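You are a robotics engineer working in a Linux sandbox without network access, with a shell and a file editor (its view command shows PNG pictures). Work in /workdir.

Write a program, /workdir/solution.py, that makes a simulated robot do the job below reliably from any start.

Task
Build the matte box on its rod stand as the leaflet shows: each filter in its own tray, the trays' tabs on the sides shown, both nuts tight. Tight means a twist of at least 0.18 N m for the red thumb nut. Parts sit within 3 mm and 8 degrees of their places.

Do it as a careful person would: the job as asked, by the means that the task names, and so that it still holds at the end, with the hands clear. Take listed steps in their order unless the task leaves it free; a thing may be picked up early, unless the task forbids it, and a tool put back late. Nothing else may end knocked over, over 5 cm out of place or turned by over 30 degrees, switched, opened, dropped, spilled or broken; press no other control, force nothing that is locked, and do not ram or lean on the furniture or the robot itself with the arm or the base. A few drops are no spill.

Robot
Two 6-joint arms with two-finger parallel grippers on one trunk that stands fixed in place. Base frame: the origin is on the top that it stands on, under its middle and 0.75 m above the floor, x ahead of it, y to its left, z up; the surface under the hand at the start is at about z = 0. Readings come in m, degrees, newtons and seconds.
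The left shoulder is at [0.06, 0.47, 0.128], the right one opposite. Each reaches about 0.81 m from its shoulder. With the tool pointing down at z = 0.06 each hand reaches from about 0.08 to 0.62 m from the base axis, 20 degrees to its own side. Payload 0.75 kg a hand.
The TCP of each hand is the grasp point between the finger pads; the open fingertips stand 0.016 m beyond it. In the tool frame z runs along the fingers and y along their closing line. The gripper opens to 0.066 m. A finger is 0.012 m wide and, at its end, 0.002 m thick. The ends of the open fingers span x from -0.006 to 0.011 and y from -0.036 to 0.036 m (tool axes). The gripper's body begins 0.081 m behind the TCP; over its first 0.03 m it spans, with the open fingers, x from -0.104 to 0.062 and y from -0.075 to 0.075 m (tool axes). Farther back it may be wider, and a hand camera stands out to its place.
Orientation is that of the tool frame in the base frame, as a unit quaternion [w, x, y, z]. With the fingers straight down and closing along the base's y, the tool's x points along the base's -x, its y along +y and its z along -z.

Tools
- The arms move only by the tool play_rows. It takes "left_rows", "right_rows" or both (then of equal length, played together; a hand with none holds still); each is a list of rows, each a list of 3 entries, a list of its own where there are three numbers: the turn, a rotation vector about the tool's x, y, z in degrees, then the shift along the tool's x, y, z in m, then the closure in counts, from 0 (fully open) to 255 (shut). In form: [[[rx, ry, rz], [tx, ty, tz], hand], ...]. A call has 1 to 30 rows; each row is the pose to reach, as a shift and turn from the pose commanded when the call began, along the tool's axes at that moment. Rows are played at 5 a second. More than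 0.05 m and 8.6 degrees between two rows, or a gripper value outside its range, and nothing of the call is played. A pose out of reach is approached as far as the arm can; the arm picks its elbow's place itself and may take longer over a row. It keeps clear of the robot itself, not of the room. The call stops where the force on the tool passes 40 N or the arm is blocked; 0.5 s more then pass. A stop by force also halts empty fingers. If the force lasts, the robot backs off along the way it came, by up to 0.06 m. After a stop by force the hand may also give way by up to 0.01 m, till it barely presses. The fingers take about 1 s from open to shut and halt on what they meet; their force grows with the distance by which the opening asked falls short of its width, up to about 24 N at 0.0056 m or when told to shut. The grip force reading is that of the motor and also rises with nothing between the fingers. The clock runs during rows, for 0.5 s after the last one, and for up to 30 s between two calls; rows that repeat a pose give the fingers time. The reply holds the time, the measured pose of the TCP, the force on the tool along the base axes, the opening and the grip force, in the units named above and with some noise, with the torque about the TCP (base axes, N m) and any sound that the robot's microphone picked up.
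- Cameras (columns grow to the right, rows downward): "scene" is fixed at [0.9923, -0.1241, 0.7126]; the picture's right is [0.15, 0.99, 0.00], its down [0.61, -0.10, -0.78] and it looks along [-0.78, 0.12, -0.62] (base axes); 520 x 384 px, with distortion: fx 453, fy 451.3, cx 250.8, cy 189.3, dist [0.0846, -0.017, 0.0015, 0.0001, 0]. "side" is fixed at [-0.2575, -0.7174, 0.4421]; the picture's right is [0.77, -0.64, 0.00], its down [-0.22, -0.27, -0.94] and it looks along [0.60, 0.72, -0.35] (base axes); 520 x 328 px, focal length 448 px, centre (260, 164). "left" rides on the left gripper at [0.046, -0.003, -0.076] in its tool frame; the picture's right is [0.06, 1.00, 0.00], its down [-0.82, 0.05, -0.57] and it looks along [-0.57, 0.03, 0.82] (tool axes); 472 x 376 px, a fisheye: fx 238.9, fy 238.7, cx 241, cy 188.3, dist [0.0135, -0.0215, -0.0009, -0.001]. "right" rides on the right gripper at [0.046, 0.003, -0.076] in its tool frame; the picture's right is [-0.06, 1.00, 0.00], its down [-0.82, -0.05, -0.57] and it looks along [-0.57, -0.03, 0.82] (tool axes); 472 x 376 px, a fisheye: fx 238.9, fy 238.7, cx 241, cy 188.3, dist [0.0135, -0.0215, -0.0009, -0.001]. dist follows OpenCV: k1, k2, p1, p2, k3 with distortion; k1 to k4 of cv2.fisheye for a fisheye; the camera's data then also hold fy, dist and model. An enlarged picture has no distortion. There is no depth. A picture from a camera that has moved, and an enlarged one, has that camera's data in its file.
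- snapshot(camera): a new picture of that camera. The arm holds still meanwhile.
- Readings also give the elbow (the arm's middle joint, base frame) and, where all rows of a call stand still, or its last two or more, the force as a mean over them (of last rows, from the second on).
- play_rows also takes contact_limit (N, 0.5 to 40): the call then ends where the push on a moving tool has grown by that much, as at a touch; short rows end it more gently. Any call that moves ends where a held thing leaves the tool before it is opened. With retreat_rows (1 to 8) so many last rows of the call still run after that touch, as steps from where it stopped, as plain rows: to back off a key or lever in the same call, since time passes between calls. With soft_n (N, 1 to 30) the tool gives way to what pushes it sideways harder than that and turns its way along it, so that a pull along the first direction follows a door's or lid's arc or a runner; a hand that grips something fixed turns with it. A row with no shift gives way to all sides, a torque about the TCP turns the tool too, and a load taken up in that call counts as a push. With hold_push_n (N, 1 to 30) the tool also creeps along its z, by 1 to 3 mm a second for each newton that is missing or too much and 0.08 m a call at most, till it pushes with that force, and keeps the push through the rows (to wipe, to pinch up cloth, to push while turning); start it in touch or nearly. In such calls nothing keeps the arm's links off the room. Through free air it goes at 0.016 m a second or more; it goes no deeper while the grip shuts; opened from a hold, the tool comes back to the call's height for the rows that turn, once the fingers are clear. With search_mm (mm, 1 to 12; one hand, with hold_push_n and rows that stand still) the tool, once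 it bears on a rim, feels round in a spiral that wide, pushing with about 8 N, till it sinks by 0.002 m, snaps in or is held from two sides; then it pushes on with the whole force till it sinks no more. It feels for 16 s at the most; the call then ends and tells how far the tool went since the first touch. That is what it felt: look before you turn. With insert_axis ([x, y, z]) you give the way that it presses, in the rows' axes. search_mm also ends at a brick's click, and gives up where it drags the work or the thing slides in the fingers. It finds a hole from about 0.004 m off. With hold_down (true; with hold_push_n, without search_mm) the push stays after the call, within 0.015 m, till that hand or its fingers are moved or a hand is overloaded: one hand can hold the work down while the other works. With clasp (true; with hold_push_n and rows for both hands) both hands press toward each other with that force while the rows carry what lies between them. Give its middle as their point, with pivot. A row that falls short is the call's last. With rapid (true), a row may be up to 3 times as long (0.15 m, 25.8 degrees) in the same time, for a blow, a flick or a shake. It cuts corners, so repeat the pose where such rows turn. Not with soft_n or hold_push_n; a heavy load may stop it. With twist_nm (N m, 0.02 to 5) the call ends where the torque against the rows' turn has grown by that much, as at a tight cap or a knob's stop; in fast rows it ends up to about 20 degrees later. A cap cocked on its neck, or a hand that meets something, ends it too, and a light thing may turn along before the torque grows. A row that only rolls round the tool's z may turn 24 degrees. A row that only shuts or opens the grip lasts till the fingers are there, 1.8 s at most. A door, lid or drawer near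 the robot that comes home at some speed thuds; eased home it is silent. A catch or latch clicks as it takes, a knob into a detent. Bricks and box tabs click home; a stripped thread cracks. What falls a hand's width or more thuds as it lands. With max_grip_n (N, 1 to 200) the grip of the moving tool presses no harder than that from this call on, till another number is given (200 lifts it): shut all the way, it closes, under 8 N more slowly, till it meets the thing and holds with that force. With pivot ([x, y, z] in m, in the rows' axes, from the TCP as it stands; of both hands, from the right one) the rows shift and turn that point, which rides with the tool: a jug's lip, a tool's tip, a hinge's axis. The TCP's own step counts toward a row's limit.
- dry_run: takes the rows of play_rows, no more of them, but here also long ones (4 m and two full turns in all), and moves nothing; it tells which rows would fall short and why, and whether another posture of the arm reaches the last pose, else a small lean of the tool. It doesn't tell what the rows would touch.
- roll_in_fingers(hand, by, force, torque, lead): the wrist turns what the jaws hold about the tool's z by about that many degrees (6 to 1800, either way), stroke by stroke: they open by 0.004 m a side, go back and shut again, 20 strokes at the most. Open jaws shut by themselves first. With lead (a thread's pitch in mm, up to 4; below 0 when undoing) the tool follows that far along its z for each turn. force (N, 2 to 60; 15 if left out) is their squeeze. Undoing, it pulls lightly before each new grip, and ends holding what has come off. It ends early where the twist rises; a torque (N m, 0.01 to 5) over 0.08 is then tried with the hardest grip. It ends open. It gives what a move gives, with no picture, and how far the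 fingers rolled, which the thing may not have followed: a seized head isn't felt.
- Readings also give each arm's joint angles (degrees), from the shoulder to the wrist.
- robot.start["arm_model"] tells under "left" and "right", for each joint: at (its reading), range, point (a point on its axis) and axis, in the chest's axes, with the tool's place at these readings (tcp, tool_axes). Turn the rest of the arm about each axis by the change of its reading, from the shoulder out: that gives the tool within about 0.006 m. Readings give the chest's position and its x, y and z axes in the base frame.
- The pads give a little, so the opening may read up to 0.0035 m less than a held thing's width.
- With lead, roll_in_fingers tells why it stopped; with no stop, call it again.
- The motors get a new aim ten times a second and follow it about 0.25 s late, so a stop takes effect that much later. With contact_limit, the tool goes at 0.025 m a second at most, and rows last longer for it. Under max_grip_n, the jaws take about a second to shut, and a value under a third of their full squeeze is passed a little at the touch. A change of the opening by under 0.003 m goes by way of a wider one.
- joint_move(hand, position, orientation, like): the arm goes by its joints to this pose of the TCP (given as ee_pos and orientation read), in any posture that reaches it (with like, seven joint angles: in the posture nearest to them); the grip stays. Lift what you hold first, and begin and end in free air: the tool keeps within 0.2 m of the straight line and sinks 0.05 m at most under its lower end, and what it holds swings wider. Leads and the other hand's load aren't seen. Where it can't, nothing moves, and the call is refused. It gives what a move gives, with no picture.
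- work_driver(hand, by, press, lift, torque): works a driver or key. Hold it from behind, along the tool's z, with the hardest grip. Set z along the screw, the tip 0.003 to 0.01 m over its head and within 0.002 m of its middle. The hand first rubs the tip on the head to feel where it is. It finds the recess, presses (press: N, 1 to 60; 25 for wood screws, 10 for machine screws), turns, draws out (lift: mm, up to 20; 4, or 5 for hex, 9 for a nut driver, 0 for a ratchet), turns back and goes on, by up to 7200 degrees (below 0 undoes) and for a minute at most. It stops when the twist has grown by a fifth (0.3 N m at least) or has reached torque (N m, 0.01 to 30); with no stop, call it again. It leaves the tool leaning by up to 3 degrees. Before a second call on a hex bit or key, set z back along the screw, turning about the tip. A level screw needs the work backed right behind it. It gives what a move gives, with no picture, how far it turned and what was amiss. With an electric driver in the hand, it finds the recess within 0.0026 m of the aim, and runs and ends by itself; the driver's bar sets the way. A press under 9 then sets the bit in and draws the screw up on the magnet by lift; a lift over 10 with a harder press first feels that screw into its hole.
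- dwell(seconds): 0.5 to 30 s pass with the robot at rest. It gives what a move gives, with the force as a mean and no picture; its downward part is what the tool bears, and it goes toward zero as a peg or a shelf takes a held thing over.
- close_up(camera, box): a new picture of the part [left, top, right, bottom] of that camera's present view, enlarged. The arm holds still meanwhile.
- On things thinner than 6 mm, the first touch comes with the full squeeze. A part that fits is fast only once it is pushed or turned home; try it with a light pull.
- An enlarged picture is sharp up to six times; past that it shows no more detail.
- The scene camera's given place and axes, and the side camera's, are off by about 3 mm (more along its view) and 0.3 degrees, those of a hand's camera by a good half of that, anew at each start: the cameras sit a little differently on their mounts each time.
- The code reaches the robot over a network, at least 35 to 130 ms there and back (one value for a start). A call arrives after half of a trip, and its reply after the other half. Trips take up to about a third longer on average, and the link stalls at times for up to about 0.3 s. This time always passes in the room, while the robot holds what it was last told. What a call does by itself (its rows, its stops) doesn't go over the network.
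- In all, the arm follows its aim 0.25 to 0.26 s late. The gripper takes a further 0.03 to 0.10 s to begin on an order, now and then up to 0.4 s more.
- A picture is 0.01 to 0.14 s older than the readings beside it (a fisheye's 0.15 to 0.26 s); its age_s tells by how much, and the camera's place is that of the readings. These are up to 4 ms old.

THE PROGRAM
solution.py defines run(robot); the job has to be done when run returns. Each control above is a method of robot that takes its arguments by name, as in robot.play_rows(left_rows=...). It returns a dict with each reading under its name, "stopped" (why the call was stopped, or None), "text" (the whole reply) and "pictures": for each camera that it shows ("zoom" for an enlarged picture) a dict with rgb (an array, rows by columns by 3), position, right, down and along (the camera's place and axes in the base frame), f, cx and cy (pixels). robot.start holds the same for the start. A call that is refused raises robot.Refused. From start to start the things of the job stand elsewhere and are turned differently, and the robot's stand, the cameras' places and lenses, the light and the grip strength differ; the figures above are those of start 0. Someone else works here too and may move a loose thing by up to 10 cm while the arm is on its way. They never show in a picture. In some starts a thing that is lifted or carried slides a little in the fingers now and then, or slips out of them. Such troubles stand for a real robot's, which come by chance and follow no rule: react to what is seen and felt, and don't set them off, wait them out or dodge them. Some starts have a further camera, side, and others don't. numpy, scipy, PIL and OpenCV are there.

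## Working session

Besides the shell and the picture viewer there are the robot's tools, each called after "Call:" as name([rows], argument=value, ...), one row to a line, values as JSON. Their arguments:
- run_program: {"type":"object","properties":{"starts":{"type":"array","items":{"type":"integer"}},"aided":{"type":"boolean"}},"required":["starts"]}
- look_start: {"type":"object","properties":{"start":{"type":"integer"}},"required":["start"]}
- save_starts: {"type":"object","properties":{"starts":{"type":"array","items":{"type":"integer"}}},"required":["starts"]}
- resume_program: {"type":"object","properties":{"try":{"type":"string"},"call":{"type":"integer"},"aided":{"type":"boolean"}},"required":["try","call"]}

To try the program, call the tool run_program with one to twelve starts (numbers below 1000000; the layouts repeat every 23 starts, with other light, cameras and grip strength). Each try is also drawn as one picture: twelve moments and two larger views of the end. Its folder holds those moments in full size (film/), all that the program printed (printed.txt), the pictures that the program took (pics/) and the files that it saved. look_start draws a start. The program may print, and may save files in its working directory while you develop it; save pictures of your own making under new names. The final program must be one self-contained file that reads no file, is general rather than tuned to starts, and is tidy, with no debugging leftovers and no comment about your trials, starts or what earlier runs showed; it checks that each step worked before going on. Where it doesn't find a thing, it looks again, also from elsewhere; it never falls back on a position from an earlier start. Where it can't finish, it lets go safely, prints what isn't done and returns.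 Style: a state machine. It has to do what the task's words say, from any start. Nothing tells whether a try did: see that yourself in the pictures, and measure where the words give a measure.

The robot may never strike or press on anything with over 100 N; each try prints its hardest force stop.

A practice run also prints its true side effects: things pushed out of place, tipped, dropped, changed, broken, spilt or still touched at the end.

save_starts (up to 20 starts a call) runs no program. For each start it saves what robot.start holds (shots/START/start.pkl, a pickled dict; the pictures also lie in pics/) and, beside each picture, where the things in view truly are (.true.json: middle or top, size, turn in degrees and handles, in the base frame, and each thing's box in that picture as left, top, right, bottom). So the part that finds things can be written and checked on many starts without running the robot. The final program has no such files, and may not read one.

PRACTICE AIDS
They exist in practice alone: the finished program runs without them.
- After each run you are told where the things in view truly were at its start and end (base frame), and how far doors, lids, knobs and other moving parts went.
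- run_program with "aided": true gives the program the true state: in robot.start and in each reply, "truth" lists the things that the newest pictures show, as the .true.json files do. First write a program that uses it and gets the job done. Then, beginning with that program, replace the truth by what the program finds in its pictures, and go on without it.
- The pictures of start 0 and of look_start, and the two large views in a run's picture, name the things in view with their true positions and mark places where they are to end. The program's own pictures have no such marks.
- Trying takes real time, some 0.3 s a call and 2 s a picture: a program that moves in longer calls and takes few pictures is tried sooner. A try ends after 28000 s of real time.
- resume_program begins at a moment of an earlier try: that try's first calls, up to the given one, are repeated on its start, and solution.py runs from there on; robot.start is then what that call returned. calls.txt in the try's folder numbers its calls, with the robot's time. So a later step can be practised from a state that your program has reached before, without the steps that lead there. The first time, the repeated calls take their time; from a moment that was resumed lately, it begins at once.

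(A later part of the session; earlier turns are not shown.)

```bash
cd /workdir; cat src/g_world.py
```

```text
# ---------------------------------------------------------------- the world: things, free ways and looks

DOWN = np.diag([-1.0, 1.0, -1.0])
UNKNOWN = Shape([box(-340, 160, -450, 450, -400, 140)])


class Thing:
    """A shape that lies on the board, sits in a part or rides on a hand. A firm one is known well enough to steer by."""

    def __init__(self, name, shape, T=None, firm=False):
        self.name, self.shape, self.firm = name, shape, firm
        self.link, self.parent, self.grip = None if T is None else Link(T), None, None
        self.last_seen, self.misses = None, []

    @property
    def holder(self):
        return self.parent if isinstance(self.parent, Arm) else None

    @property
    def chain(self):
        return (self.parent.chain if self.parent else []) + [self.link]

    @property
    def T(self):
        return self.parent.T @ self.link.T if self.parent else self.link.T

    @property
    def middle(self):
        return apply(self.T, self.shape.middle)

    def put(self, T, parent=None):
        self.link, self.parent = Link(inv(parent.T) @ T if parent else T), parent

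    def lose(self):
        self.last_seen, self.link, self.parent, self.firm = self.middle, None, None, False


def on_board(x, y, degrees=-90):
    return shift(x * MM, y * MM, 0) @ turn("z", degrees)


def ground(points, rim=0.0):
    """The height of the board or the table under these points."""
    return np.where((np.abs(points[..., :2]) < BOARD.high[:2] + rim).all(-1), 0.0, TABLE)


class Obstacles:
    def __init__(self, solids):
        self.shapes = [shape for shape, _ in solids]
        self.backs = [inv(T) for _, T in solids]
        self.middles = np.array([apply(T, shape.middle) for shape, T in solids])
        self.radii = np.array([shape.radius for shape in self.shapes])

    def clearance(self, solids, enough=0.03):
        for shape, T in solids:
            enough = min(enough, apply(T, shape.points)[:, 2].min() - TABLE)
            middle = apply(T, shape.middle)
            for k in np.flatnonzero(np.linalg.norm(self.middles - middle, axis=1) - self.radii < shape.radius + enough):
                other, inside = self.shapes[k], apply(self.backs[k], middle)
                if np.linalg.norm(inside - np.clip(inside, other.low, other.high)) < shape.radius + enough:
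                    enough = clearance(shape, other, self.backs[k] @ T, enough)
        return enough


class World(Driver):
    """Knows where things are, keeps the arms clear of them, and looks at them."""

    def __init__(self, robot):
        super().__init__(robot)
        self.board = Thing("board", BOARD, np.eye(4), True)
        self.stand = Thing("rod stand", STAND, on_board(-110, -5), True)
        self.leaflet = Thing("leaflet", LEAFLET, np.eye(4), True)
        self.blue = Thing("blue tray", TRAY, on_board(-160, 150), True)
        self.yellow = Thing("yellow tray", TRAY, on_board(-160, 208, 90), True)
        self.orange = Thing("orange filter", FILTER, on_board(-160, 262), True)
        self.grey = Thing("grey filter", FILTER, on_board(-160, 312), True)
        self.housing, self.hood, self.flag = Thing("housing", HOUSING), Thing("hood", HOOD), Thing("flag", FLAG)
        self.nuts = [Thing("first nut", NUT), Thing("second nut", NUT)]
        self.racks = {thing: Thing("rack", TRAY_RACK if thing.shape is TRAY else FILTER_RACK, thing.T, True)
                      for thing in (self.blue, self.yellow, self.orange, self.grey)}
        self.everything = [self.board, self.stand, self.leaflet, self.blue, self.yellow, self.orange, self.grey,
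                           self.housing, self.hood, self.flag, *self.nuts, *self.racks.values(),
                           Thing("flag holder", FLAG_HOLDER, on_board(10, -235.2), True),
                           Thing("flag rest", FLAG_REST, on_board(10, -295.4), True)]

    @property
    def things(self):
        return [thing for thing in self.everything if thing.link is not None]

    @property
    def trunk(self):
        return [(ARM_BASE, arm.base @ shift(*arm.kin.shoulder)) for arm in self.arms] + [(POLE, self.left.base)]

    def other(self, arm):
        return self.right if arm is self.left else self.left

    def held(self, arm):
        return next((thing for thing in self.everything if thing.holder is arm), None)

    # ---- free ways

    def obstacles(self, arm, without=(), alone=False, more=()):
        other = self.other(arm)
        solids = [(t.shape, t.T) for t in self.things if t.holder is not arm and t not in without and not (alone and t.holder)]
        solids += [(POLE_GUARD if shape is POLE else ARM_BASE_GUARD, T) for shape, T in self.trunk]
        if any(thing.link is None and thing.last_seen is None for thing in (self.housing, self.hood)):
            solids.append((UNKNOWN, np.eye(4)))
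        return Obstacles(solids + list(more) + ([] if alone else other.parts(other.now, other.width)))

    def moving(self, arm, q, width=None, load=True):
        """What moves with the hand, but for the upper arm."""
        solids = arm.parts(q, arm.width if width is None else width)[:4]
        return solids + [(t.shape, solids[2][1] @ t.link.T) for t in self.things if load and t.holder is arm]

    def between(self, arm, a, b, step=(0.012, 5)):
        distance, angle = gap(arm.model(a), arm.model(b))
        n = 1 + int(max(distance / step[0], angle / step[1], np.abs(b - a).max() / DEG / step[1]))
        return [a + (b - a) * k / n for k in range(1, n + 1)]

    def route(self, arm, goal, margin=0.025, widening=0.25):
        """The corners of a free way from the present posture to another, or None. Its margin is less near its ends."""
        obstacles, ends = self.obstacles(arm), [arm.now, goal]
        places = np.array([arm.model(q)[:3, 3] for q in ends])
        room = np.array([obstacles.clearance(self.moving(arm, q)) for q in ends]) - 3 * MM

        def free(q):
            need = min(margin, (room + widening * np.linalg.norm(places - arm.model(q)[:3, 3], axis=1)).min())
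            return arm.kin.ease(q) > -3 and obstacles.clearance(self.moving(arm, q), need + MM) >= need

        nodes, known, random = list(ends), {}, np.random.default_rng(1)
        for attempt in range(6):
            while True:
                costs = np.linalg.norm((np.array(nodes)[:, None] - np.array(nodes)) * (1, 1, 1, 0.5, 0.5, 0.2), axis=2) + 0.05
                for (i, j), is_free in known.items():
                    costs[i, j] = costs[j, i] = costs[i, j] if is_free else 0
                before = dijkstra(costs, indices=0, return_predecessors=True)[1]
                if before[1] < 0:
                    break
                way = [1]
                while way[0]:
                    way.insert(0, before[way[0]])
                for i, j in zip(way, way[1:]):
                    if (i, j) not in known:
                        known[i, j] = known[j, i] = all(free(q) for q in random.permutation(self.between(arm, nodes[i], nodes[j])))
                    if not known[i, j]:
                        break
                else:
                    return [nodes[k] for k in way[1:]]
            poses = [shift(0, 0, 0.04 * (attempt + 1)) @ arm.model(q) for q in ends]
            poses += [arm.model(q) @ shift(0, 0, -0.04 * (attempt + 1)) for q in ends]
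            for _ in range(10):
                T = arm.model(ends[0] + (ends[1] - ends[0]) * random.choice([0, 0, 1, 1, random.random()]))
                inward = unit((apply(arm.base, arm.kin.shoulder) - T[:3, 3]) * (1, 1, 0))
                way = UP * random.uniform(0.03, 0.2) + inward * random.uniform(0, 0.1) + random.normal(0, 0.02 * attempt, 3)
                poses.append(shift(*way) @ T)
            nodes += [q for q in (arm.posture_for(T, exact=False) for T in poses) if q is not None and free(q)]
        return self.route(arm, goal, 0.015, 0.03) if widening > 0.1 else None

    def travel(self, arm, goal, pace=1.0):
        """Goes to a posture by a free way; tells whether it got there."""
        corners = self.route(arm, goal)
        if corners is None:
            return False
        if arm.drift > 8:
            self.anchor(arm)
        arm.bias = np.zeros(6)
        path = [q for a, b in zip([arm.now] + corners, corners) for q in self.between(arm, a, b, (0.035 * pace, 7 * pace))]
        done = self.follow(arm, path)
        return bool(done and gap(arm.T, arm.pose_at(goal))[0] < 0.02)

    def slide(self, arm, T, step=0.01, **options):
        """Moves the tool along a straight line."""
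        here = arm.T
        distance, angle = gap(here, T)
        n = 1 + int(max(distance / step, angle / 4))
        path = [arm.posture_for(blend(here, T, k / n)) for k in range(1, n + 1)]
        return all(q is not None for q in path) and self.follow(arm, path, exact=True, **options)

    def park(self, arm):
        """Folds the arm back over its own base."""
        side = np.sign(arm.kin.shoulder[1])
        postures = [np.array([side * waist, -35, 100, 0, 100, 0]) * DEG for waist in (10, 45, 80)]
        if min(np.abs(q - arm.now).max() for q in postures) < 5 * DEG:
            return True
        obstacles = self.obstacles(arm)
        return any(obstacles.clearance(self.moving(arm, q)) > 0.02 and self.travel(arm, q) for q in postures)

    def visit(self, arm, goal):
        """Travels; the other arm makes way if need be."""
        other = self.other(arm)
        if goal is None:
            return False
        crowded = Obstacles(other.parts(other.now, other.width)).clearance(self.moving(arm, goal)[2:4], 0.03) < 0.025
        if self.held(other) is None and (crowded or self.route(arm, goal) is None):
            self.park(other)
        return self.travel(arm, goal)

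    # ---- looks

    def view_posture(self, arm, point, wishes, seen=None, but=None, avoid=()):
        """The first posture from which the camera sees a point. A wish is (heading, dip, distance, roll)."""
        other = self.other(arm)
        busy = self.held(other) is not None
        obstacles = self.obstacles(arm, alone=not busy, more=avoid)
        solids = [(t.shape, t.T) for t in self.things if t not in (self.board, but)] + other.parts(other.now, other.width) * busy
        best = (0.3, None)
        for azimuth, dip, distance, roll in wishes:
            sight = turn("z", azimuth) @ turn("y", dip)
            R = (sight @ turn("x", roll) @ turn("y", -70))[:3, :3] @ DOWN
            eye = point - distance * sight[:3, 0]
            q = arm.posture_for(pose(R, eye - R @ arm.mount.T[:3, 3]), exact=False)
            if arm.kin.ease(q) < 4:
                continue
            shown = np.ones(1 if seen is None else len(seen), bool)
            for shape, T in solids if seen is not None else ():
                shown &= ~shape.blocks(apply(inv(T), seen), apply(inv(T), eye))
            if shown.mean() > best[0] and obstacles.clearance(self.moving(arm, q, OPEN)) >= 0.025:
                best = (shown.mean(), q)
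                if shown.mean() > 0.8:
                    break
        return best[1]

    def bodies(self, fitted):
        bodies = [Body(t.shape, t.chain, t.firm or t in fitted) for t in self.things]
        for arm in self.arms:
            bodies += [Body(shape, [arm.tool, Link(inv(arm.model(arm.q)) @ T)], False) for shape, T in arm.parts(arm.q, arm.width)]
        bodies += [Body(shape, [Link(T)], False) for shape, T in self.trunk]
        return bodies

    def picture(self, arm, data, fitted=()):
        arm.read(arm.now, camera_pose(data) @ inv(arm.given_mount), 1.0)
        picture = Picture(data, [arm.tool, arm.mount], self.bodies(fitted))
        picture.arm, picture.tool = arm, arm.tool
        return picture

    def snapshot(self, arm, fitted=()):
        return self.picture(arm, self.call("snapshot", camera=arm.name)["pictures"][arm.name], fitted)

    def close_up(self, arm, points, fitted=()):
        """An enlarged picture of the region of these points, or None if they lie outside the view."""
        view = Picture(arm.lens, [Link(arm.tool.T), arm.mount])
        uv = view.pixels(points)
        uv = uv[view.inside(uv, 0)]
        if not len(uv):
            return None
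        half = np.clip(np.ptp(uv, axis=0).max() / 2 + 6, 38, view.size.min() / 2 - 2)
        u, v = np.clip((uv.min(0) + uv.max(0)) / 2, half + 1, view.size - half - 1)
        reply = self.call("close_up", camera=arm.name, box=[int(u - half), int(v - half), int(u + half), int(v + half)])
        return self.picture(arm, reply["pictures"]["zoom"], fitted)

    def learn(self, fit):
        """Keeps what a fit tells of the hands' true poses."""
        for arm in self.arms:
            if arm.tool in fit.columns:
                spread = fit.spread(arm.tool)
                arm.last_fix = (arm.q, arm.tool.T, spread)
                if spread[:3].max() < 2.5 and spread[3:].max() < 0.5:
                    k, axes = fit.columns[arm.tool], np.kron(np.eye(2), arm.tool.T[:3, :3])
                    covariance = axes @ fit.covariance[k:k + 6, k:k + 6] @ axes.T + np.diag(np.r_[[1.2] * 3, [0.25] * 3] * UNITS) ** 2
                    apart = [fix for fix in arm.fixes if np.abs(fix[0] - arm.q).max() > 4 * DEG]
                    arm.fixes = apart[-30:] + [(arm.q, arm.tool.T, np.linalg.inv(covariance))]
        calibrate(self.arms)

    def orient(self, arm):
        """Takes a picture and finds the hand's true pose from the firm things in it."""
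        picture, tool, rough = self.snapshot(arm), arm.tool, arm.spread[1] > 0.9
        fit = None if rough else Fit([picture], (4, 2.5, 1.5, 1), 7)
        if rough or fit.merit() < 0.55:
            starts = [tool.T] * (not rough)
            for degrees, tolerance in ((8, 6), (3, 3)) if rough else ((2, 3),):
                tool.T = tool.expected
                aim_camera(picture, tool, degrees, np.arange(-(degrees // 3), degrees // 3 + 1) * 3, tolerance)
                starts.append(tool.T)
            fit = best_fit([picture], tool, starts, (6, 4, 2.5, 1.5, 1), 7, shakes=(12, 6) if rough else ())
        picture.sure = fit.merit() > (0.55 if rough else 0.42)
        note("orient", picture, fit)
        if picture.sure:
            self.learn(fit)
        else:
            tool.T = tool.expected
        return picture

    def fit_mount(self, arm):
        """Finds how the camera sits on the hand from the fingers in its picture."""
        arm.mount.trust(((1.4, 1.4, 2.5), 0.2))
        picture = Picture(arm.lens, [arm.mount], [Body(FINGERS[s], [Link(shift(0, s * arm.width / 2, 0))]) for s in SIDES])
        marks, maps = marks_of([picture], 3), picture.orientation_maps(4)
        points = np.vstack([apply(inv(arm.mount.T) @ m.body.T, m.points[m.outline]) for m in marks])
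        bins = direction_bins(np.vstack([m.project()[1][m.outline] for m in marks]))
        shifts = np.array(list(product(range(-5, 6), range(-5, 6), (-4, 0, 4)))) * MM
        u, v = np.round(picture.lens(points - shifts[:, None])).astype(int).transpose(2, 0, 1)
        arm.mount.T = arm.mount.T @ shift(*shifts[maps[bins, v, u].sum(1).argmax()])
        Fit([picture], (3, 2, 1, 1), 3)
        arm.mount.trust(None)

    def find_board(self):
        """The likely places of the robot in the board's frame, from the fixed cameras; the best first."""
        place, cameras = Link(np.eye(4)), [name for name in ("scene", "side") if name in self.robot.start["pictures"]]
        bodies = [Body(t.shape, [place, t.link], t.firm) for t in self.things]
        for arm in self.arms:
            bodies += [Body(shape, [Link(inv(arm.base) @ T)], False) for shape, T in arm.parts(arm.now, arm.width)]
        shots = [self.call("snapshot", camera=name)["pictures"][name] for name in cameras]
        pictures = [Picture(data, [Link(camera_pose(data))], bodies) for data in shots]
        poses = [shift(x, y, -TABLE) @ turn("z", a) for x in (0.33, 0.48) for y in (-0.15, 0, 0.15) for a in range(-16, 17, 4)]
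        guesses = []
        for T in distinct(search(pictures, place, poses, 0.16, 0.005, 4), 0.03, 5, 3):
            place.T = T
            place.trust(((20, 20, 1), (0.1, 0.1, 3)))
            guesses.append((Fit(pictures, (4, 2.5, 1.5)).support(width=1.8)[0], inv(place.T)))
        return [T for _, T in sorted(guesses, key=lambda guess: -guess[0])]

    def rebase(self, base):
        for arm in self.arms:
            arm.base, arm.offsets, arm.fixes, arm.last_fix = base, np.zeros(6), [], None
            arm.doubt = np.diag(np.r_[np.array([8, 8, 1, 0.1, 0.1, 0.5]) * UNITS, JOINT_SPREAD] ** 2)
            arm.renew()
```

```bash
cd /workdir; cat src/gg_find.py; cat src/c_models.py
```

```text
# ---------------------------------------------------------------- finding the loose things

BENCH = (-0.33, 0.15, -0.43, 0.43)
POSTURES = {HOUSING: [np.eye(4)], HOOD: [np.eye(4)], FLAG: [turn("y", a) for a in (0, 24, 35)],
            TRAY: [turn("y", a) for a in (0, 90, -90)], FILTER: [turn("y", a) for a in (0, 90)],
            NUT: [np.eye(4), turn("y", 180)] + [turn("z", a) @ turn("y", b) for b in (90, 55, 25) for a in range(0, 360, 45)]}


def lying(shape, R, x, y):
    """The pose of a shape that is turned so and touches the ground with its middle over this place."""
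    T = shift(x, y) @ R @ shift(*-shape.middle)
    points = apply(T, shape.samples)
    return shift(0, 0, (ground(points) - points[:, 2]).max()) @ T


def settled(shape, T):
    """The pose put exactly on the ground, and level if it is nearly so."""
    level = lean(T) < (6 if shape is NUT else 2.5)
    return lying(shape, turn("z", heading(T)) if level else pose(T[:3, :3]), *apply(T, shape.middle)[:2])


def on_level(picture, uv, height):
    """Where the rays through these pixels meet a level plane."""
    rays, eye = picture.rays(uv), picture.T[:3, 3]
    return eye + rays * ((eye[2] - height) / np.maximum(-rays[:, 2:], 0.05))


def mask_known(picture):
    """Leaves free those pixels that show neither a known thing nor the far room."""
    width, height = picture.size
    uv = np.stack(np.meshgrid(np.arange(1.5, width, 4), np.arange(1.5, height, 4)), -1)
    points = on_level(picture, uv, MM)
    free = picture.inside(uv.reshape(-1, 2), 1) & (np.linalg.norm(points - picture.T[:3, 3], axis=1) < 0.75)
    free[free] = ~picture.hidden(points[free])
    picture.free = np.kron(free.reshape(uv.shape[:2]), np.ones((4, 4), bool))[:height, :width]


def strange_edges(picture):
    """Points just over the board at which the picture shows an edge that nothing known explains."""
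    edges = cv2.Canny(picture.image.astype(np.uint8), 45, 90) > 0
    v, u = np.nonzero(edges & (cv2.erode(picture.free.astype(np.uint8), np.ones((7, 7), np.uint8), borderValue=0) > 0))
    uv = np.c_[np.r_[0, u], np.r_[0, v]]
    rim = np.abs((np.abs(on_level(picture, uv, -4 * MM)[:, :2]) - BOARD.high[:2]).max(1)) < 0.012
    return on_level(picture, uv, 0.035)[~rim]


def red_pixels(picture):
    r, g, b = picture.image.transpose(2, 0, 1)
    return (r - g > 0.27 * r + 8) & (g - b < 0.4 * (r - g))


def silhouette(picture, shape, T):
    mask = np.zeros(picture.rgb.shape[:2], np.uint8)
    for piece in shape.pieces:
        cv2.fillConvexPoly(mask, cv2.convexHull(np.round(picture.pixels(apply(T, piece.points))).astype(np.int32)), 1)
    return mask > 0


class Finder(World):
    def cells(self, x0, x1, y0, y1, step=0.03):
        """Places just over the ground at which a loose thing could lie."""
        cells = np.array(list(product(np.arange(x0, x1, step), np.arange(y0, y1, step), [0.015])))
        solids = [(t.shape, t.T) for t in self.things if t is not self.board] + self.trunk
        return cells[np.min([shape.distance(apply(inv(T), cells)) for shape, T in solids], 0) > 5 * MM]

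    def outlooks(self, arm, cells, reach):
        """Postures high over the table, each with the cells that the camera sees from there."""
        obstacles, shoulder = self.obstacles(arm, alone=True), apply(arm.base, arm.kin.shoulder)
        things = [Body(t.shape, [Link(t.T)]) for t in self.things if t is not self.board and t.holder is None]
        for azimuth, out, leaning in product(range(-100, 101, 20), (0.14, 0.24, 0.34, 0.44, 0.52), (0, 25)):
            T = shift(*shoulder[:2], 0.235) @ turn("z", azimuth) @ shift(out) @ turn("y", -leaning) @ pose(DOWN)
            q = arm.posture_for(T, exact=False)
            if arm.kin.ease(q) > 4 and obstacles.clearance(self.moving(arm, q, OPEN, load=False)) >= 0.025:
                fingers = [Body(shape, [Link(P)]) for shape, P in arm.parts(q, OPEN)[:2]]
                view = Picture(arm.lens, [Link(T), arm.mount], things + fingers)
                seen = view.inside(view.pixels(cells), 25) & (np.linalg.norm(cells - view.T[:3, 3], axis=1) < reach)
                seen[seen] = ~view.hidden(cells[seen])
                yield arm, q, seen

    def scan(self, cells, pictures, reach, most):
        """Adds pictures from new places above until most of these cells have been seen."""
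        need = np.ones(len(cells), bool)
        options = [option for arm in self.arms if not self.held(arm) for option in self.outlooks(arm, cells, reach)]
        for _ in range(most):
            options = [(arm, q, seen) for arm, q, seen in options if (need & seen).mean() > 0.02
                       and all(gap(arm.model(q) @ arm.mount.T, p.T)[0] > 0.07 for p in pictures)]
            if not options or need.mean() < 0.1:
                break
            gains = [(need & seen).sum() * (1 - 0.08 * np.abs(q - arm.now).max()) for arm, q, seen in options]
            arm, q, seen = options.pop(int(np.argmax(gains)))
            self.grip(arm, OPEN)
            if self.visit(arm, q):
                picture = self.orient(arm)
                picture.chain = [Link(arm.tool.T, (1.5, 0.3) if picture.sure else arm.spread), arm.mount]
                pictures.append(picture)
                note("scan", picture)
                need[seen] &= picture.hidden(cells[seen])

    def busy_tiles(self, pictures, region):
        """The middles of the tiles of a region that show strange edges, those with the most first."""
        x0, x1, y0, y1 = region
        tiles = np.array(list(product(np.arange(x0 + 0.045, x1, 0.09), np.arange(y0 + 0.045, y1, 0.09))))
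        lengths = np.zeros(len(tiles))
        for picture in pictures:
            mask_known(picture)
            points = strange_edges(picture)
            pitch = np.linalg.norm(points - picture.T[:3, 3], axis=1) / picture.focal[0]
            nearness = np.exp(-(np.linalg.norm(tiles[:, None] - points[:, :2], axis=2) / 0.08) ** 4)
            lengths = np.maximum(lengths, nearness @ pitch)
        return [tiles[k] for k in np.argsort(-lengths) if lengths[k] > 0.09]

    def recognise(self, shape, pictures, places, postures):
        """The pose at which a shape fits the pictures best, and how well."""
        link, found = Link(np.eye(4)), []
        others = {p: [Body(b.shape, b.chain, False) for b in p.bodies] for p in pictures}

        def views(point):
            def shown(p):
                u, v = np.clip(p.pixels(around(point, 0.04)) + 0.5, 0, p.size - 1).astype(int).T
                return p.free[v, u].mean() / np.linalg.norm(p.T[:3, 3] - point)
            return [p for p in sorted(pictures, key=shown)[-3:] if shown(p) > 0.5]

        for x, y in places:
            near = views(np.array([x, y, shape.middle[2]]))
            for p in near:
                p.bodies = [Body(shape, [link])]
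            poses = [lying(shape, turn("z", a) @ R, x, y) for R in postures for a in range(0, 360, 12)]
            found += search(near, link, poses, 0.1, 0.005, 6)[:12]
        best = (0.0, None)
        for T in distinct(sorted(found, key=lambda item: -item[0]), 0.02, 20, 5):
            middle = apply(T, shape.middle)
            near = views(middle)
            for p in near:
                p.bodies = others[p] + [Body(shape, [link])]
            link.T = T = lying(shape, pose(T[:3, :3]), *middle[:2])
            link.trust(((15, 15, 8), 8))
            over_edge = np.ptp(ground(apply(T, shape.points), -0.01)) > 0
            tips = [turn(axis, a) for axis in "xy" for a in (-8, 8)] * bool(over_edge)
            starts = [T] + [lying(shape, tip @ pose(T[:3, :3]), *middle[:2]) for tip in tips]
            fit = best_fit(near, link, starts, (7, 4, 2.5, 1.5), 6, enough=0.74)
            note("candidate", link.T, fit.merit(link), fit.support(link))
            best = max(best, (fit.merit(link) * min(1.0, fit.support(link)[1] / 50), link.T), key=lambda item: item[0])
        for p in pictures:
            p.bodies = others[p]
        return best

    def red_places(self, pictures):
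        """Where something red of a nut's size lies; the surest first."""
        sightings = []
        for picture in pictures:
            _, _, stats, centres = cv2.connectedComponentsWithStats((picture.free & red_pixels(picture)).astype(np.uint8))
            for area, centre in zip(stats[1:, cv2.CC_STAT_AREA], centres[1:]):
                point = on_level(picture, centre, 8 * MM + ground(on_level(picture, centre, 8 * MM)))[0]
                distance = np.linalg.norm(point - picture.T[:3, 3])
                size = area * (distance / picture.focal[0]) ** 2 / (np.pi * 0.013 ** 2)
                if 0.2 < size < 2:
                    sightings.append((min(size, 1) / distance, point))
        places = []
        for _, point in sorted(sightings, key=lambda item: -item[0]):
            if all(np.linalg.norm(point - other) > 0.024 for other in places):
                places.append(point)
        return places

    def find(self, things, region):
        """Looks over a region, and again from other places, till these things are found; tells whether all are."""
        pictures, cells = [], self.cells(*region)
        for attempt in range(3):
            self.scan(cells, pictures, 0.38 if attempt else 0.47, 3 if attempt else 7)
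            for thing in things:
                tiles = self.busy_tiles(pictures, region)
                if thing.link is not None:
                    continue
                if thing.shape is NUT:
                    places = [p for p in self.red_places(pictures) if all(
                        np.linalg.norm(p - nut.middle) > 0.024 for nut in self.nuts if nut.link is not None)]
                    merit, T = (1.0, shift(*places[0][:2], ground(places[0]))) if places else (0.0, None)
                else:
                    merit, T = self.recognise(thing.shape, pictures, tiles[:10 + 4 * attempt], POSTURES[thing.shape])
                note("found", thing, merit, T)
                if merit > 0.6:
                    thing.put(settled(thing.shape, T))
                    for picture in pictures:
                        picture.bodies.append(Body(thing.shape, thing.chain, False))
            if all(thing.link is not None for thing in things):
                return True
            tiles, cells = self.busy_tiles(pictures, region)[:5], self.cells(*region)
            if tiles and not attempt and any(t.link is None and t.shape is not NUT for t in things):
                cells = cells[np.linalg.norm(cells[:, None, :2] - tiles, axis=2).min(1) < 0.08]
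        return False

    def look_at(self, thing, dips, distances):
        """Brings a free hand's camera to where it sees a thing; gives that arm, or None."""
        seen = apply(thing.T, thing.shape.middle + 0.4 * (around((0, 0, 0), 1) * (thing.shape.high - thing.shape.low)))
        for arm in sorted(self.arms, key=lambda arm: np.linalg.norm(apply(arm.base, arm.kin.shoulder) - thing.middle)):
            out = thing.middle - apply(arm.base, arm.kin.shoulder)
            wishes = [(np.arctan2(out[1], out[0]) / DEG + swing, dip, distance, 0)
                      for distance in distances for dip in dips for swing in (0, 30, -30, 60, -60, 90, -90)]
            if self.held(arm) is None and self.visit(arm, self.view_posture(arm, thing.middle, wishes, seen, but=thing)):
                self.grip(arm, OPEN)
                return arm
        return None

    def posture_of_nut(self, arm, nut):
        """Finds in a close-up how a nut lies; tells whether it is there."""
        self.orient(arm)
        picture = self.close_up(arm, around(nut.middle, 0.032))
        if picture is None:
            return False
        count, labels, stats, centres = cv2.connectedComponentsWithStats(red_pixels(picture).astype(np.uint8))
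        area = np.pi * (0.013 * picture.focal[0] / np.linalg.norm(nut.middle - picture.T[:3, 3])) ** 2
        blobs = [k for k in range(1, count) if stats[k, cv2.CC_STAT_AREA] > 0.25 * area]
        if not blobs:
            return False
        k = min(blobs, key=lambda k: np.linalg.norm(centres[k] - picture.pixels(nut.middle)))
        blob = cv2.fillConvexPoly(np.zeros(labels.shape, np.uint8), cv2.convexHull(cv2.findNonZero((labels == k).astype(np.uint8))), 1) > 0
        link, found = Link(np.eye(4)), []
        picture.chain = [Link(picture.T)]
        picture.bodies = [Body(b.shape, b.chain, False) for b in picture.bodies if nut.link not in b.chain] + [Body(NUT, [link])]
        for R in POSTURES[NUT]:
            link.T = nut.T
            for _ in range(2):
                link.T = lying(NUT, R, *on_level(picture, centres[k], apply(link.T, NUT.middle)[2])[0, :2])
            link.trust(((5, 5, 1.5), 10), pose(link.T[:3, :3].T, NUT.middle))
            fit = Fit([picture], (14, 8, 4, 2), 7)
            drawn = silhouette(picture, NUT, link.T)
            found.append((fit.merit(link, 2) + (drawn & blob).sum() / (drawn | blob).sum(), link.T))
        merit, T = max(found, key=lambda item: item[0])
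        nut.put(settled(NUT, T))
        note("nut", nut, picture, link, found)
        return merit > 1.2
# ---------------------------------------------------------------- the kit and the robot, in mm
# A part's frame has its origin under its middle, z up, and x toward the front of the finished matte box.
# The board's frame has its origin in the middle of its top, and x toward the leaflet.

SIDES = (-1, 1)


def rack(length, width, height, wall):
    return Shape([box(s * (width / 2 - wall), s * width / 2, -length / 2, length / 2, 0, height, bevel=0.5) for s in SIDES]
                 + [box(wall - width / 2, width / 2 - wall, s * (length / 2 - wall), s * length / 2, 0, height, bevel=0.5)
                    for s in SIDES])


def finger(s):
    def section(z, x0, x1, inner, outer):
        return [(x0, s * inner, z), (x1, s * inner, z), (x1, s * outer, z), (x0, s * outer, z)]

    tip, waist, root = section(16, -0.7, 9.2, -0.76, 0.3), section(-30, -16.2, 18.3, 3.25, 20.4), section(-60, -31, 22, 5, 27)
    return Shape([Piece(tip, waist), Piece(waist, root, drawn=False), rod(19, -50, 13, "y", s * 5, s * 27, 8, drawn=False),
                  box(-27, 22, s * 5, s * 27, -81, -60, drawn=False)])


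BOARD = Shape([box(-260, 260, -340, 340, -11, -1, bevel=2), box(-255, 255, -335, 335, -1, -0.2)], crispness=0.2)
LEAFLET = Shape([prism([(64.3, 0), (66.5, 0), (199, 264), (197, 265)], "y", -210, 210),
                 prism([(68, 0), (257, 0), (190, 245)], "y", -140, 140, drawn=False)])
TRAY_RACK, FILTER_RACK, FLAG_HOLDER = rack(124, 21.4, 20, 5), rack(112, 15.4, 20, 5), rack(49.6, 21.4, 16, 8)
FLAG_REST = Shape([box(-5, 5, -30, 30, 0, 39, bevel=0.8)])
STAND = Shape([box(-105, 105, -50, 50, 0, 10.7, bevel=2), box(-73, 31.7, -47.8, 47.8, 17.3, 40.1, bevel=2),
               box(-105, -85.6, -44.4, 44.4, 10.7, 39.4, bevel=2)]
              + [rod(-50, s * 28, 3, "z", 40.1, 60, 12) for s in SIDES]
              + [rod(s * 30, 28.6, 7.5, "x", -85.6, 55.3, 16) for s in SIDES])
HOUSING = Shape([box(-49, 8.6, -46, 46, 0, 6, bevel=0.2), box(8.6, 13.3, -62, 62, 0, 106, bore=(0, 59, 40), bevel=0.1),
                 box(13.3, 49, -62, 62, 0, 6, bevel=0.5)]
                + [box(13.3, 49, s * 57, s * 62, 6, 106, bevel=0.7) for s in SIDES]
                + [box(x, x + 2.5, s * 50, s * 57, 6, 106, bevel=0.7) for s in SIDES for x in (24.7, 38.6, 46.5)],
                ring(0, 59, 40, "x", 8.6, 48) + ring(0, 59, 40, "x", 13.3, 48)
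                + ring(-32, -28, 3.7, "z", 6, 12) + ring(-32, 28, 3.7, "z", 6, 12))
TRAY = Shape([box(-5, 5, -56, 56, 0, 5.4, bevel=1), box(-5, 5, 51, 78, 102, 130, bevel=1.3)]
             + [box(-5, 5, s * 51, s * 56, 5.4, 106, bevel=1) for s in SIDES]
             + [box(u * 2.7, u * 5, s * 46.3, s * 51, 5.4, 106, bevel=0.5) for s in SIDES for u in SIDES])
FILTER = Shape([box(-2, 2, -50, 50, 0, 100, bevel=0.4)])
HOOD = Shape([box(-32, -28.3, -56, 56, 0, 100, bevel=0.4),
              Piece([(-28.3, -46, 0), (-28.3, 46, 0), (-28.3, 46, 97.3), (-28.3, -46, 97.3)],
                    [(32, -78, 0), (32, 78, 0), (32, 78, 108), (32, -78, 108)]),
              box(-7.7, 11.4, -22, 22, 97, 122, bevel=1)],
             frame([(-0.45, -16.5, 122), (4.2, -16.5, 122), (4.2, 16.5, 122), (-0.45, 16.5, 122)])
             + frame([(-32, -43.5, 8), (-32, 43.5, 8), (-32, 43.5, 92), (-32, -43.5, 92)]))
FLAG_PLATE = [(-29, -22.5), (-3, -75), (45, -75), (45, 75), (-3, 75), (-29, 22.5)]
FLAG = Shape([box(-45, -29, -20, 20, 17, 40, bevel=1.3), box(-39, -35, -16, 16, 0, 17, bevel=0.5),
              Piece(*([(x, y, z + (x + 29) * 0.32) for x, y in FLAG_PLATE] for z in (22, 24.3)))])
NUT = Shape([cone((10.5, 0), (10.5, 4)), cone((12.3, 4), (13, 4.65)), cone((13, 4.65), (13, 13.35)), cone((13, 13.35), (12.3, 14))],
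            ring(0, 0, 4, "z", 14, 16) + ring(0, 0, 4, "z", 0, 16))

FINGERS = {s: finger(s) for s in SIDES}
HAND = Shape([box(-32, 22, -77, 77, -108, -81), box(22, 63, -16, 16, -104, -79), box(-38, 20, -32, 32, -200, -105),
              box(-108, -38, -28, 28, -148, -103)])
FOREARM = Shape([box(-30, 30, -38, 38, -20, 325)])
UPPER_ARM = Shape([box(-55, 45, -45, 45, -30, 335)])
ARM_BASE, ARM_BASE_GUARD = (Shape([rod(0, 0, 105 + more, "z", -128, more - 50, 12), rod(0, 0, 65 + more, "z", more - 50, more + 35, 12)])
                            for more in (0, 13))
POLE, POLE_GUARD = (Shape([rod(0, 0, 55 + more, "z", 0, 600, 12)]) for more in (0, 10))
```

```bash
cd /workdir; cat src/f_arm.py; cat dev/t_watch.py; cat dev/sim.py; cat dev/run.py
```

```text
# ---------------------------------------------------------------- the arms: where they truly are, and moving them

OPEN = 0.066
FRICTION = np.array([0.22, 0.56, 0.48, 0.25, 0.15, 0.17]) * DEG
JOINT_SPREAD = np.array([2.5, 1.0, 1.5, 4.0, 3.0, 3.0]) * DEG
UNITS = np.r_[[MM] * 3, [DEG] * 3]


def pose_error(A, B):
    """The shift and the turn, along the axes of their common frame, that take pose A to pose B."""
    return np.r_[B[:3, 3] - A[:3, 3], matrix_rotvec(B[:3, :3] @ A[:3, :3].T)]


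def displaced(T, error):
    return pose(rotvec_matrix(error[3:]) @ T[:3, :3], T[:3, 3] + error[:3])


def closure(width):
    return int(round(255 * (1 - np.clip(width / OPEN, 0, 1))))


def read_pose(reply, name):
    w, x, y, z = reply[name + "_orientation"]
    return pose(Rotation.from_quat([x, y, z, w]).as_matrix(), reply[name + "_ee_pos"])


class Arm:
    """One arm. Postures are joint angles as read; poses are true ones, in the board's frame."""

    def __init__(self, name, start):
        self.name = name
        self.kin = Kinematics(start["arm_model"][name], np.array(start["chest position"]))
        self.base, self.offsets = np.eye(4), np.zeros(6)
        self.doubt = np.diag(np.r_[[0.0] * 6, JOINT_SPREAD ** 2])
        self.fixes, self.last_fix = [], None
        self.aim, self.bias, self.count, self.drift = None, np.zeros(6), 0, np.inf
        self.goal, self.lead = None, np.zeros(6)
        self.lens = start["pictures"][name]
        self.q = None
        self.update(start)
        self.home = self.q
        self.given_mount = inv(self.kin.forward(self.q)) @ camera_pose(self.lens)
        self.mount = Link(self.given_mount)

    def update(self, reply):
        self.width, self.squeeze = reply[self.name + "_width"], reply[self.name + "_grip_force"]
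        self.read(self.kin.from_reading(reply[self.name + "_joint angles"]), read_pose(reply, self.name), 0.04)

    def read(self, q, T, trust):
        """Takes the posture that agrees best with the angles and the pose as read."""
        scale = np.r_[[0.12] * 3, [0.07] * 3] * UNITS
        J, error = self.kin.jacobian(q) / scale[:, None], pose_error(self.kin.forward(q), T) / scale
        self.now = q + np.linalg.solve(J.T @ J + np.eye(6) / (trust * DEG) ** 2, J.T @ error)
        if self.q is None or np.abs(pose_error(self.kin.forward(self.q), T) / scale).max() > 3.3:
            self.renew()

    def renew(self):
        """Begins a new estimate of the tool's pose from the readings."""
        self.q = self.now
        T, J = self.pose_at(self.q), self.sensitivity(self.q)
        kept = self.nearness(T) ** 2
        variance = np.diag(J @ self.doubt @ J.T) / UNITS ** 2 + np.r_[[2.0] * 3, [0.4] * 3] ** 2
        spread = np.sqrt((1 - kept) * variance + kept * (self.last_fix[2] ** 2 if kept else 0))
        self.spread = spread[:3].max() + 0.6, spread[3:].max() + 0.15
        self.tool = Link(T, self.spread)

    @property
    def T(self):
        return self.pose_at(self.now)

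    @property
    def chain(self):
        return [self.tool]

    def model(self, q):
        return self.base @ self.kin.forward(q + self.offsets)

    def sensitivity(self, q):
        """How the tool's pose changes with the base's pose and with the joints' offsets."""
        J = np.hstack([np.eye(6), np.kron(np.eye(2), self.base[:3, :3]) @ self.kin.jacobian(q + self.offsets)])
        J[:3, 3:6] = np.cross(np.eye(3), self.model(q)[:3, 3] - self.base[:3, 3]).T
        return J

    def nearness(self, T):
        """How much of what the last picture showed of the model's error holds at this pose."""
        if self.last_fix is None:
            return 0.0
        distance, angle = gap(self.last_fix[1], T)
        return np.exp(-0.5 * ((distance / 0.12) ** 2 + (angle / 30) ** 2))

    def local_error(self, T):
        if self.last_fix is None:
            return np.zeros(6)
        q, seen, _ = self.last_fix
        return self.nearness(T) * pose_error(self.model(q), seen)

    def pose_at(self, q):
        T = self.model(q)
        return displaced(T, self.local_error(T))

    def posture_for(self, T, exact=True):
        """The posture that brings the tool to a pose, or None."""
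        q = self.kin.inverse(inv(self.base) @ (displaced(T, -self.local_error(T)) if exact else T))
        return None if q is None else wrap((q - self.offsets) / DEG) * DEG

    def parts(self, q, width):
        """The arm's solids and their poses in a posture."""
        elbow, wrist, axes, T = self.kin.frames(q + self.offsets)
        T = self.base @ T
        solids = [(FINGERS[s], T @ shift(0, s * width / 2, 0)) for s in SIDES] + [(HAND, T)]
        for shape, a, b in ((FOREARM, elbow, wrist), (UPPER_ARM, self.kin.shoulder, elbow)):
            along = unit(b - a)
            solids.append((shape, self.base @ pose(np.c_[np.cross(axes[1], along), axes[1], along], a)))
        return solids

    def sag(self, q):
        """By how much the joints hang below their aims."""
        elbow, wrist, axes, T = self.kin.frames(q)
        out = np.cross(axes[1], UP)
        hand = T[:3, 3] - 0.1 * T[:3, 2]
        return np.array([0, SAG[0] * ((elbow - self.kin.shoulder) @ out) + SAG[1] * ((hand - self.kin.shoulder) @ out),
                         SAG[2] * ((hand - elbow) @ out), 0, 0, 0]) * DEG


SAG = (1.0, 2.0, 1.8)


def calibrate(arms):
    """Fits the robot's place on the board and the joints' offsets to all poses that pictures have shown."""
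    for scale in (300, 60, 20, 20):
        base = arms[0].base
        H = np.diag(np.r_[np.array([300, 300, 1.5, 0.15, 0.15, 60]) * UNITS, JOINT_SPREAD, JOINT_SPREAD] ** -2.0)
        level = pose_error(base, shift(*base[:2, 3], TABLE) @ turn("z", heading(base)))
        g = H @ np.r_[level, -arms[0].offsets, -arms[1].offsets]
        for k, arm in enumerate(arms):
            columns = np.r_[0:6, 6 * k + 6:6 * k + 12]
            J = np.hstack([np.zeros((3, 6)), arm.kin.jacobian(arm.home + arm.offsets)[:3]])
            error = (arm.kin.forward(arm.home) - arm.kin.forward(arm.home + arm.offsets))[:3, 3]
            terms = [(J, error, np.eye(3) / (7 * MM) ** 2)]
            terms += [(arm.sensitivity(q), pose_error(arm.model(q), T), weight) for q, T, weight in arm.fixes]
            for J, error, weight in terms:
                weight = weight / (1 + error @ weight @ error / scale)
                H[np.ix_(columns, columns)] += J.T @ weight @ J
                g[columns] += J.T @ weight @ error
        covariance = np.linalg.inv(H)
        step = covariance @ g
        for k, arm in enumerate(arms):
            columns = np.r_[0:6, 6 * k + 6:6 * k + 12]
            arm.base, arm.offsets = displaced(base, step[:6]), arm.offsets + step[columns[6:]]
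            arm.doubt = covariance[np.ix_(columns, columns)]


TABLE = -11 * MM


class Driver:
    """Plays joint paths as rows, with the joints' sag and friction made up for."""

    def __init__(self, robot):
        self.robot = robot
        self.arms = self.left, self.right = Arm("left", robot.start), Arm("right", robot.start)
        self.reply = robot.start

    def call(self, tool, **arguments):
        reply = getattr(self.robot, tool)(**arguments)
        if "left_width" in reply:
            self.reply = reply
            for arm in self.arms:
                arm.update(reply)
        return reply

    def anchor(self, arm):
        """Makes the commanded pose a known one. The hand has to be in free air."""
        arm.aim = np.clip(arm.now - arm.sag(arm.now), *arm.kin.limits.T)
        T = arm.kin.forward(arm.aim)
        x, y, z, w = Rotation.from_matrix(T[:3, :3]).as_quat()
        self.call("joint_move", hand=arm.name, position=T[:3, 3].tolist(), orientation=[w, x, y, z])
        arm.bias, arm.drift = np.zeros(6), 0

    def play(self, arm, aims, counts=None, **options):
        """Sends these aims; tells whether all were played."""
        counts = [arm.count] * len(aims) if counts is None else counts
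        poses, closures, last = [], [], arm.aim
        for aim, count in zip(aims, counts):
            distance, angle = gap(arm.kin.forward(last), arm.kin.forward(aim))
            n = 1 + int(max(distance / 0.042, angle / 8.4))
            poses += [last + (aim - last) * k / n for k in range(1, n + 1)]
            closures += [int(count)] * n
            last = aim
        for first in range(0, len(poses), 30):
            back = inv(arm.kin.forward(arm.aim))
            twists = [to_twist(back @ arm.kin.forward(q)) for q in poses[first:first + 30]]
            rows = [[(v[3:] / DEG).tolist(), v[:3].tolist(), c] for v, c in zip(twists, closures[first:first + 30])]
            reply = self.call("play_rows", **{arm.name + "_rows": rows}, **options)
            arm.aim, arm.count, arm.drift = poses[first + len(rows) - 1], rows[-1][2], arm.drift + 1
            if reply["stopped"] or "out of reach" in reply["text"]:
                arm.aim, arm.drift = arm.now - arm.sag(arm.now), np.inf
                return False
        return True

    def aims_along(self, arm, path, onward=False):
        """The aims for a list of postures. Onward, the joints go on from the last path as if it had not ended."""
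        aims = []
        if not onward:
            arm.goal, arm.lead = arm.now, np.zeros(6)
        for q in path:
            moves = np.abs(q - arm.goal) > 0.08 * DEG
            arm.lead = np.where(moves, np.sign(q - arm.goal) * FRICTION, arm.lead)
            arm.goal = np.where(moves, q, arm.goal)
            aims.append(np.clip(q - arm.sag(q) + arm.bias + arm.lead, *arm.kin.limits.T))
        return aims

    def follow(self, arm, path, exact=False, rest=True, onward=False, **options):
        """Moves along a list of postures. With rest, the joints are left without strain at its end."""
        aims = self.aims_along(arm, path, onward)
        aims += [aims[-1]] * 2 + [aims[-1] - arm.lead] * rest
        if exact:
            options["soft_n"] = 30
        return self.play(arm, aims, **options)

    def correct(self, arm, error):
        """Shifts all later aims by what makes up for this error of the tool's pose."""
        J = arm.sensitivity(arm.now)[:, 6:] / UNITS[:, None]
        arm.bias += np.linalg.solve(J.T @ J + np.eye(6) / (4 * DEG) ** 2, J.T @ (error / UNITS))
        arm.bias = np.clip(arm.bias, -1.5 * DEG, 1.5 * DEG)

    def grip(self, arm, width):
        if closure(width) != arm.count:
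            if arm.aim is None:
                self.anchor(arm)
            self.play(arm, [arm.aim] * 3, [closure(width)] * 3)
exec(open('/workdir/dev/sim.py').read())
def d(l): return '--' if l.grip is None else '%s%s%+d:%.0f'%(l.arm.name[0],'' if l.kind=='fit' else '>'+l.kind[0],l.grip.leaning,l.merit)
for n in eval(sys.argv[1]):
    w=fake(n,Hands); t0=time.time(); out=[]
    if 'top flag' in truth(n): w.flag.put(lying(FLAG,turn('z',heading(w.flag.T))@turn('y',truth(n)['top flag']['tilt']),*apply(w.flag.T,[0,0,.024])[:2]))
    for t in w.nuts: t.put(lying(NUT,np.eye(4),*t.T[:2,3]))
    for seat in seats_of(w):
        s=seat.thing.name[:3]+' '
        for k in range(3):
            l=w.plan(seat); s+=d(l)
            if l.kind!='rest': break
            seat.thing.put(l.goal)
        if l.then: l=l.then; s+=d(l)
        if l.grip:
            seat.turn_to(l.goal); arm=l.arm; G=inv(l.goal)@l.goal@l.grip.T
            T=seat.above(seat.entry+0.022,seat.aside); arm.now=arm.q=arm.posture_for(T@l.grip.T); seat.thing.put(T,arm); arm.width=l.grip.thickness
            if w.lookout(seat,w.other(arm)) is None: s+=' BLIND'
            arm.now=arm.q=arm.home
        out.append(s); seat.thing.put(seat.T)
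    print(n,(w.B[:2,3]*1000).astype(int),'|'.join(out),flush=True)
exec(open('/workdir/dev/run.py').read())
class FakeRobot:
    def __init__(s,n): s.start=pickle.load(open(f'/workdir/shots/{n}/start.pkl','rb'))
def fake(n,cls=None):
    w=(cls or World)(FakeRobot(n)); t=truth(n); b=t['matte box kit board']['centre']; B=shift(b[0],b[1],0.011)
    w.rebase(inv(B)); w.B=B
    for th,nm in((w.housing,'filter housing'),(w.hood,'lens hood'),(w.flag,'top flag'),(w.nuts[0],'red thumb nut'),(w.nuts[1],'red thumb nut2')):
        if nm in t: th.put(inv(B)@tpose(t[nm]))
    return w
exec(open('/workdir/dev/cal2.py').read())
import time,traceback
def log(*a):
    with open('log.txt','a') as f: print(*[np.round(x,2) if isinstance(x,(np.ndarray,float,np.floating)) else x for x in a],file=f)
class Spy:
    """numbers and logs the calls"""
    def __init__(s,r): s.r=r; s.start=r.start; s.Refused=r.Refused; s.n=0; s.calls=[]; s.truth={}; s.take(r.start)
    def take(s,rep):
        seen={}
        for t in rep.get('truth') or []: seen[t['name']+('2' if t['name'] in seen else '')]=t
        s.truth.update(seen)
    def __getattr__(s,name):
        def f(**kw):
            rep=getattr(s.r,name)(**kw); s.n+=1; s.take(rep)
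            if kw.get('camera') in('scene','side'): EXTRA.setdefault('fixed',[]).append((name,kw,rep['pictures']))
            s.calls.append((name,kw,{k:v for k,v in rep.items() if k not in('pictures',)}))
            for l in rep['text'].split('\n'):
                if any(x in l for x in('sound','heard','crack','click','thud')) and not l.startswith('truth'): log('   #',s.n,'SOUND',l[:150])
            if 'out of reach' in rep['text']: log('   #',s.n,'STOPPED short',[l[60:] for l in rep['text'].split('\n') if 'out of reach' in l])
            if rep.get('stopped'): log('   #',s.n,name,'STOPPED',rep['stopped'])
            return rep
        return f
SHOTS=[]; EXTRA={}
def keep(p,tag,save=True):
    if p is None: return
    SHOTS.append(dict(tag=tag,arm=p.arm.name,data=p.data,tool=p.tool.T.copy(),mount=p.arm.mount.T.copy(),width=p.arm.width,q=p.arm.now.copy(),
        quality=getattr(p,'quality',None),base=p.arm.base.copy(),offsets=p.arm.offsets.copy(),
        things={t.name:(t.holder.name if t.holder else None,t.T.copy()) for t in W.things}))
    if save: Image.fromarray(overlay(p,1.5 if p.model else 1.5,label=tag)).save('ov%03d.png'%(len(SHOTS)-1))
def tboard(w,name):
    t=w.robot.truth; b=t['matte box kit board']['centre']
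    return shift(-b[0],-b[1],-0.011)@tpose(t[name])
def harness(body):
    def run(robot):
        global W
        spy=Spy(robot); W=globals().get("Builder",Hands)(spy); t0=time.time()
        try: body(W)
        except Exception: log(traceback.format_exc()); print(traceback.format_exc()[-600:])
        log('END real %.0f s, robot %.0f s, calls %d'%(time.time()-t0,W.reply.get('time',0),spy.n))
        pickle.dump(dict(shots=SHOTS,calls=spy.calls,start=spy.start,extra=EXTRA),open('recs.pkl','wb'))
    return run
def begin(w):
    for a in w.arms: w.fit_mount(a)
    w.rebase(w.find_board()[0])
def true_things(w):
    for t,n in((w.housing,'filter housing'),(w.hood,'lens hood'),(w.flag,'top flag'),(w.nuts[0],'red thumb nut'),(w.nuts[1],'red thumb nut2')):
        if n in w.robot.truth: t.put(tboard(w,n))
def go(w,arm,q,tag=''):
    if q is None: log(tag,'no posture'); return False
    t0=time.time(); ok=w.travel(arm,q)
    log(tag,arm.name,'travel',ok,'dq',(arm.now-q)/DEG,'err',pose_error(arm.T,arm.pose_at(q))/UNITS,'%.1fs'%(time.time()-t0)); return ok
def orient(w,arm,tag,fitted=()):
    before=arm.tool.T.copy(); sp=arm.spread; p=w.orient(arm); keep(p,tag)
    log('  orient',len(SHOTS)-1,tag,p.sure,p.quality,'spread',np.array(sp),'moved',pose_error(before,arm.tool.T)/UNITS,'offs',arm.offsets/DEG,'base',tw(inv(arm.base)))
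    return p
def ball(P,r): return np.array(P)+r*np.vstack([np.eye(3),-np.eye(3)])
def photo(w,arm,P,az,dip,d,radii,tag,fitted=(),margin=0.02):
    wishes=[(az+da,dip+dd,d+e,ro) for e in(0,.03,.06) for dd in(0,8,16) for da in(0,-12,12) for ro in (0,)]
    if not go(w,arm,w.view_posture(arm,np.array(P),wishes,margin=margin),'%s %d %d'%(tag,az,dip)): return
    orient(w,arm,tag,fitted)
    for r in radii:
        P2,r=(r if isinstance(r,tuple) else (P,r))
        keep(w.close_up(arm,ball(P2,r),fitted),tag+' zoom')
def recs(n,s): return pickle.load(open('/workdir/runs/%03d_start%d/recs.pkl'%(n,s),'rb'))
def raw(sh,ks,scale=1.0,gamma=0.65,cols=4,out='/workdir/view/a.png'):
    ims=[]
    for k in ks:
        im=(255*(np.asarray(sh[k]['data']['rgb'])/255.)**gamma).astype(np.uint8); im=cv2.resize(im,None,fx=scale,fy=scale,interpolation=cv2.INTER_AREA)
        cv2.putText(im,'%d %s'%(k,sh[k]['tag']),(3,12),cv2.FONT_HERSHEY_SIMPLEX,0.42,(255,255,0),1,cv2.LINE_AA); ims.append(im)
    sheet(ims,out,cols)
def fixed_bodies():
    B=[Body(BOARD,[]),Body(STAND,[Link(on_board(-110,-5))])]
    for y,a,s,r in((150,-90,TRAY,TRAY_RACK),(208,90,TRAY,TRAY_RACK),(262,-90,FILTER,FILTER_RACK),(312,-90,FILTER,FILTER_RACK)):
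        B+=[Body(s,[Link(on_board(-160,y,a))]),Body(r,[Link(on_board(-160,y,a))])]
    return B
def mkpics(sh,ks,extra,spread=(2.5,0.5),fixed=True):
    links={}; out=[]
    for k in ks:
        s=sh[k]; j=k
        while sh[j]['tag'].endswith('zoom'): j-=1
        if j not in links: links[j]=Link(sh[j]['tool'],spread)
        l=links[j]; d=Link(inv(sh[j]['tool'])@s['tool']) if j!=k and gap(sh[j]['tool'],s['tool'])[0]<0.0 else Link(np.eye(4))
        fing=[Body(FINGERS[u],[l,Link(shift(0,u*s['width']/2,0))],False) for u in SIDES]
        p=Picture(s['data'],[l,d,Link(s['mount'])],(fixed_bodies() if fixed else [])+extra+fing); p.k=k; out.append(p)
    return out

def show(w,arm,tag=''):
    r=w.reply; n=arm.name
    log('  ',tag,'#',w.robot.n,'T',tw(arm.T)[:3],'w %.1f'%(arm.width*1000),'g',arm.squeeze,'F',r.get(n+'_mean force',r[n+'_ft_force']),'M',r[n+'_wrist_torque'],'t',r.get('time'))
def text(w): 
    t=w.reply['text']; log('   TEXT',' | '.join(l for l in t.split('\n') if not l.startswith(('left_','right_','chest','time'))))
PINCH=np.array([4.2,0,13])*MM
def grasp(point,closing,approach):
    z,y=unit(approach),unit(closing); R=np.c_[np.cross(y,z),y,z]
    return pose(R,np.array(point)*MM-R@PINCH)
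def locate(w,arm,thing,spread,tag='loc'):
    p=orient(w,arm,tag); T0=thing.T.copy()
    z=w.close_up(arm,apply(thing.T,thing.shape.points),[thing]); p.bodies=w.bodies([thing]); thing.link.trust(spread)
    Fit([p],(4,2.5,1.5),5); f=Fit([p,z],(10,6,3,1.5,1),7); w.learn(f); keep(z,tag+' zoom')
    log('  locate',thing.name,f.support(thing.shape),'moved',pose_error(T0,thing.T)/UNITS,'sd',f.spread(thing.link))
    thing.link.trust(None)
def note(*a):
    if a[0]=='measure':
        _,first,fit,pics=a; k0=len(SHOTS)
        for p in pics: keep(p,first.name+(' zoom' if p.model is None else ''))
        log('  measure',first.name,'#%d'%W.robot.n,'pics %d-%d'%(k0,len(SHOTS)-1),[p.quality for p in pics if p.model],'share %.2f'%fit.share,'moved',tw(inv(first.link.expected)@first.link.T),'sd',fit.spread(first.link) if first.link in fit.columns else None)
    else: log('  ',a[0],'#%d'%W.robot.n,*a[1:])
def verdict(w,thing,name):
    t=w.robot.truth.get(name); 
    if t: log('TRUTH',name,tw(tboard(w,name))[[0,1,2,5]],'tilt',t['tilt'],'believed',tw(thing.T))
```

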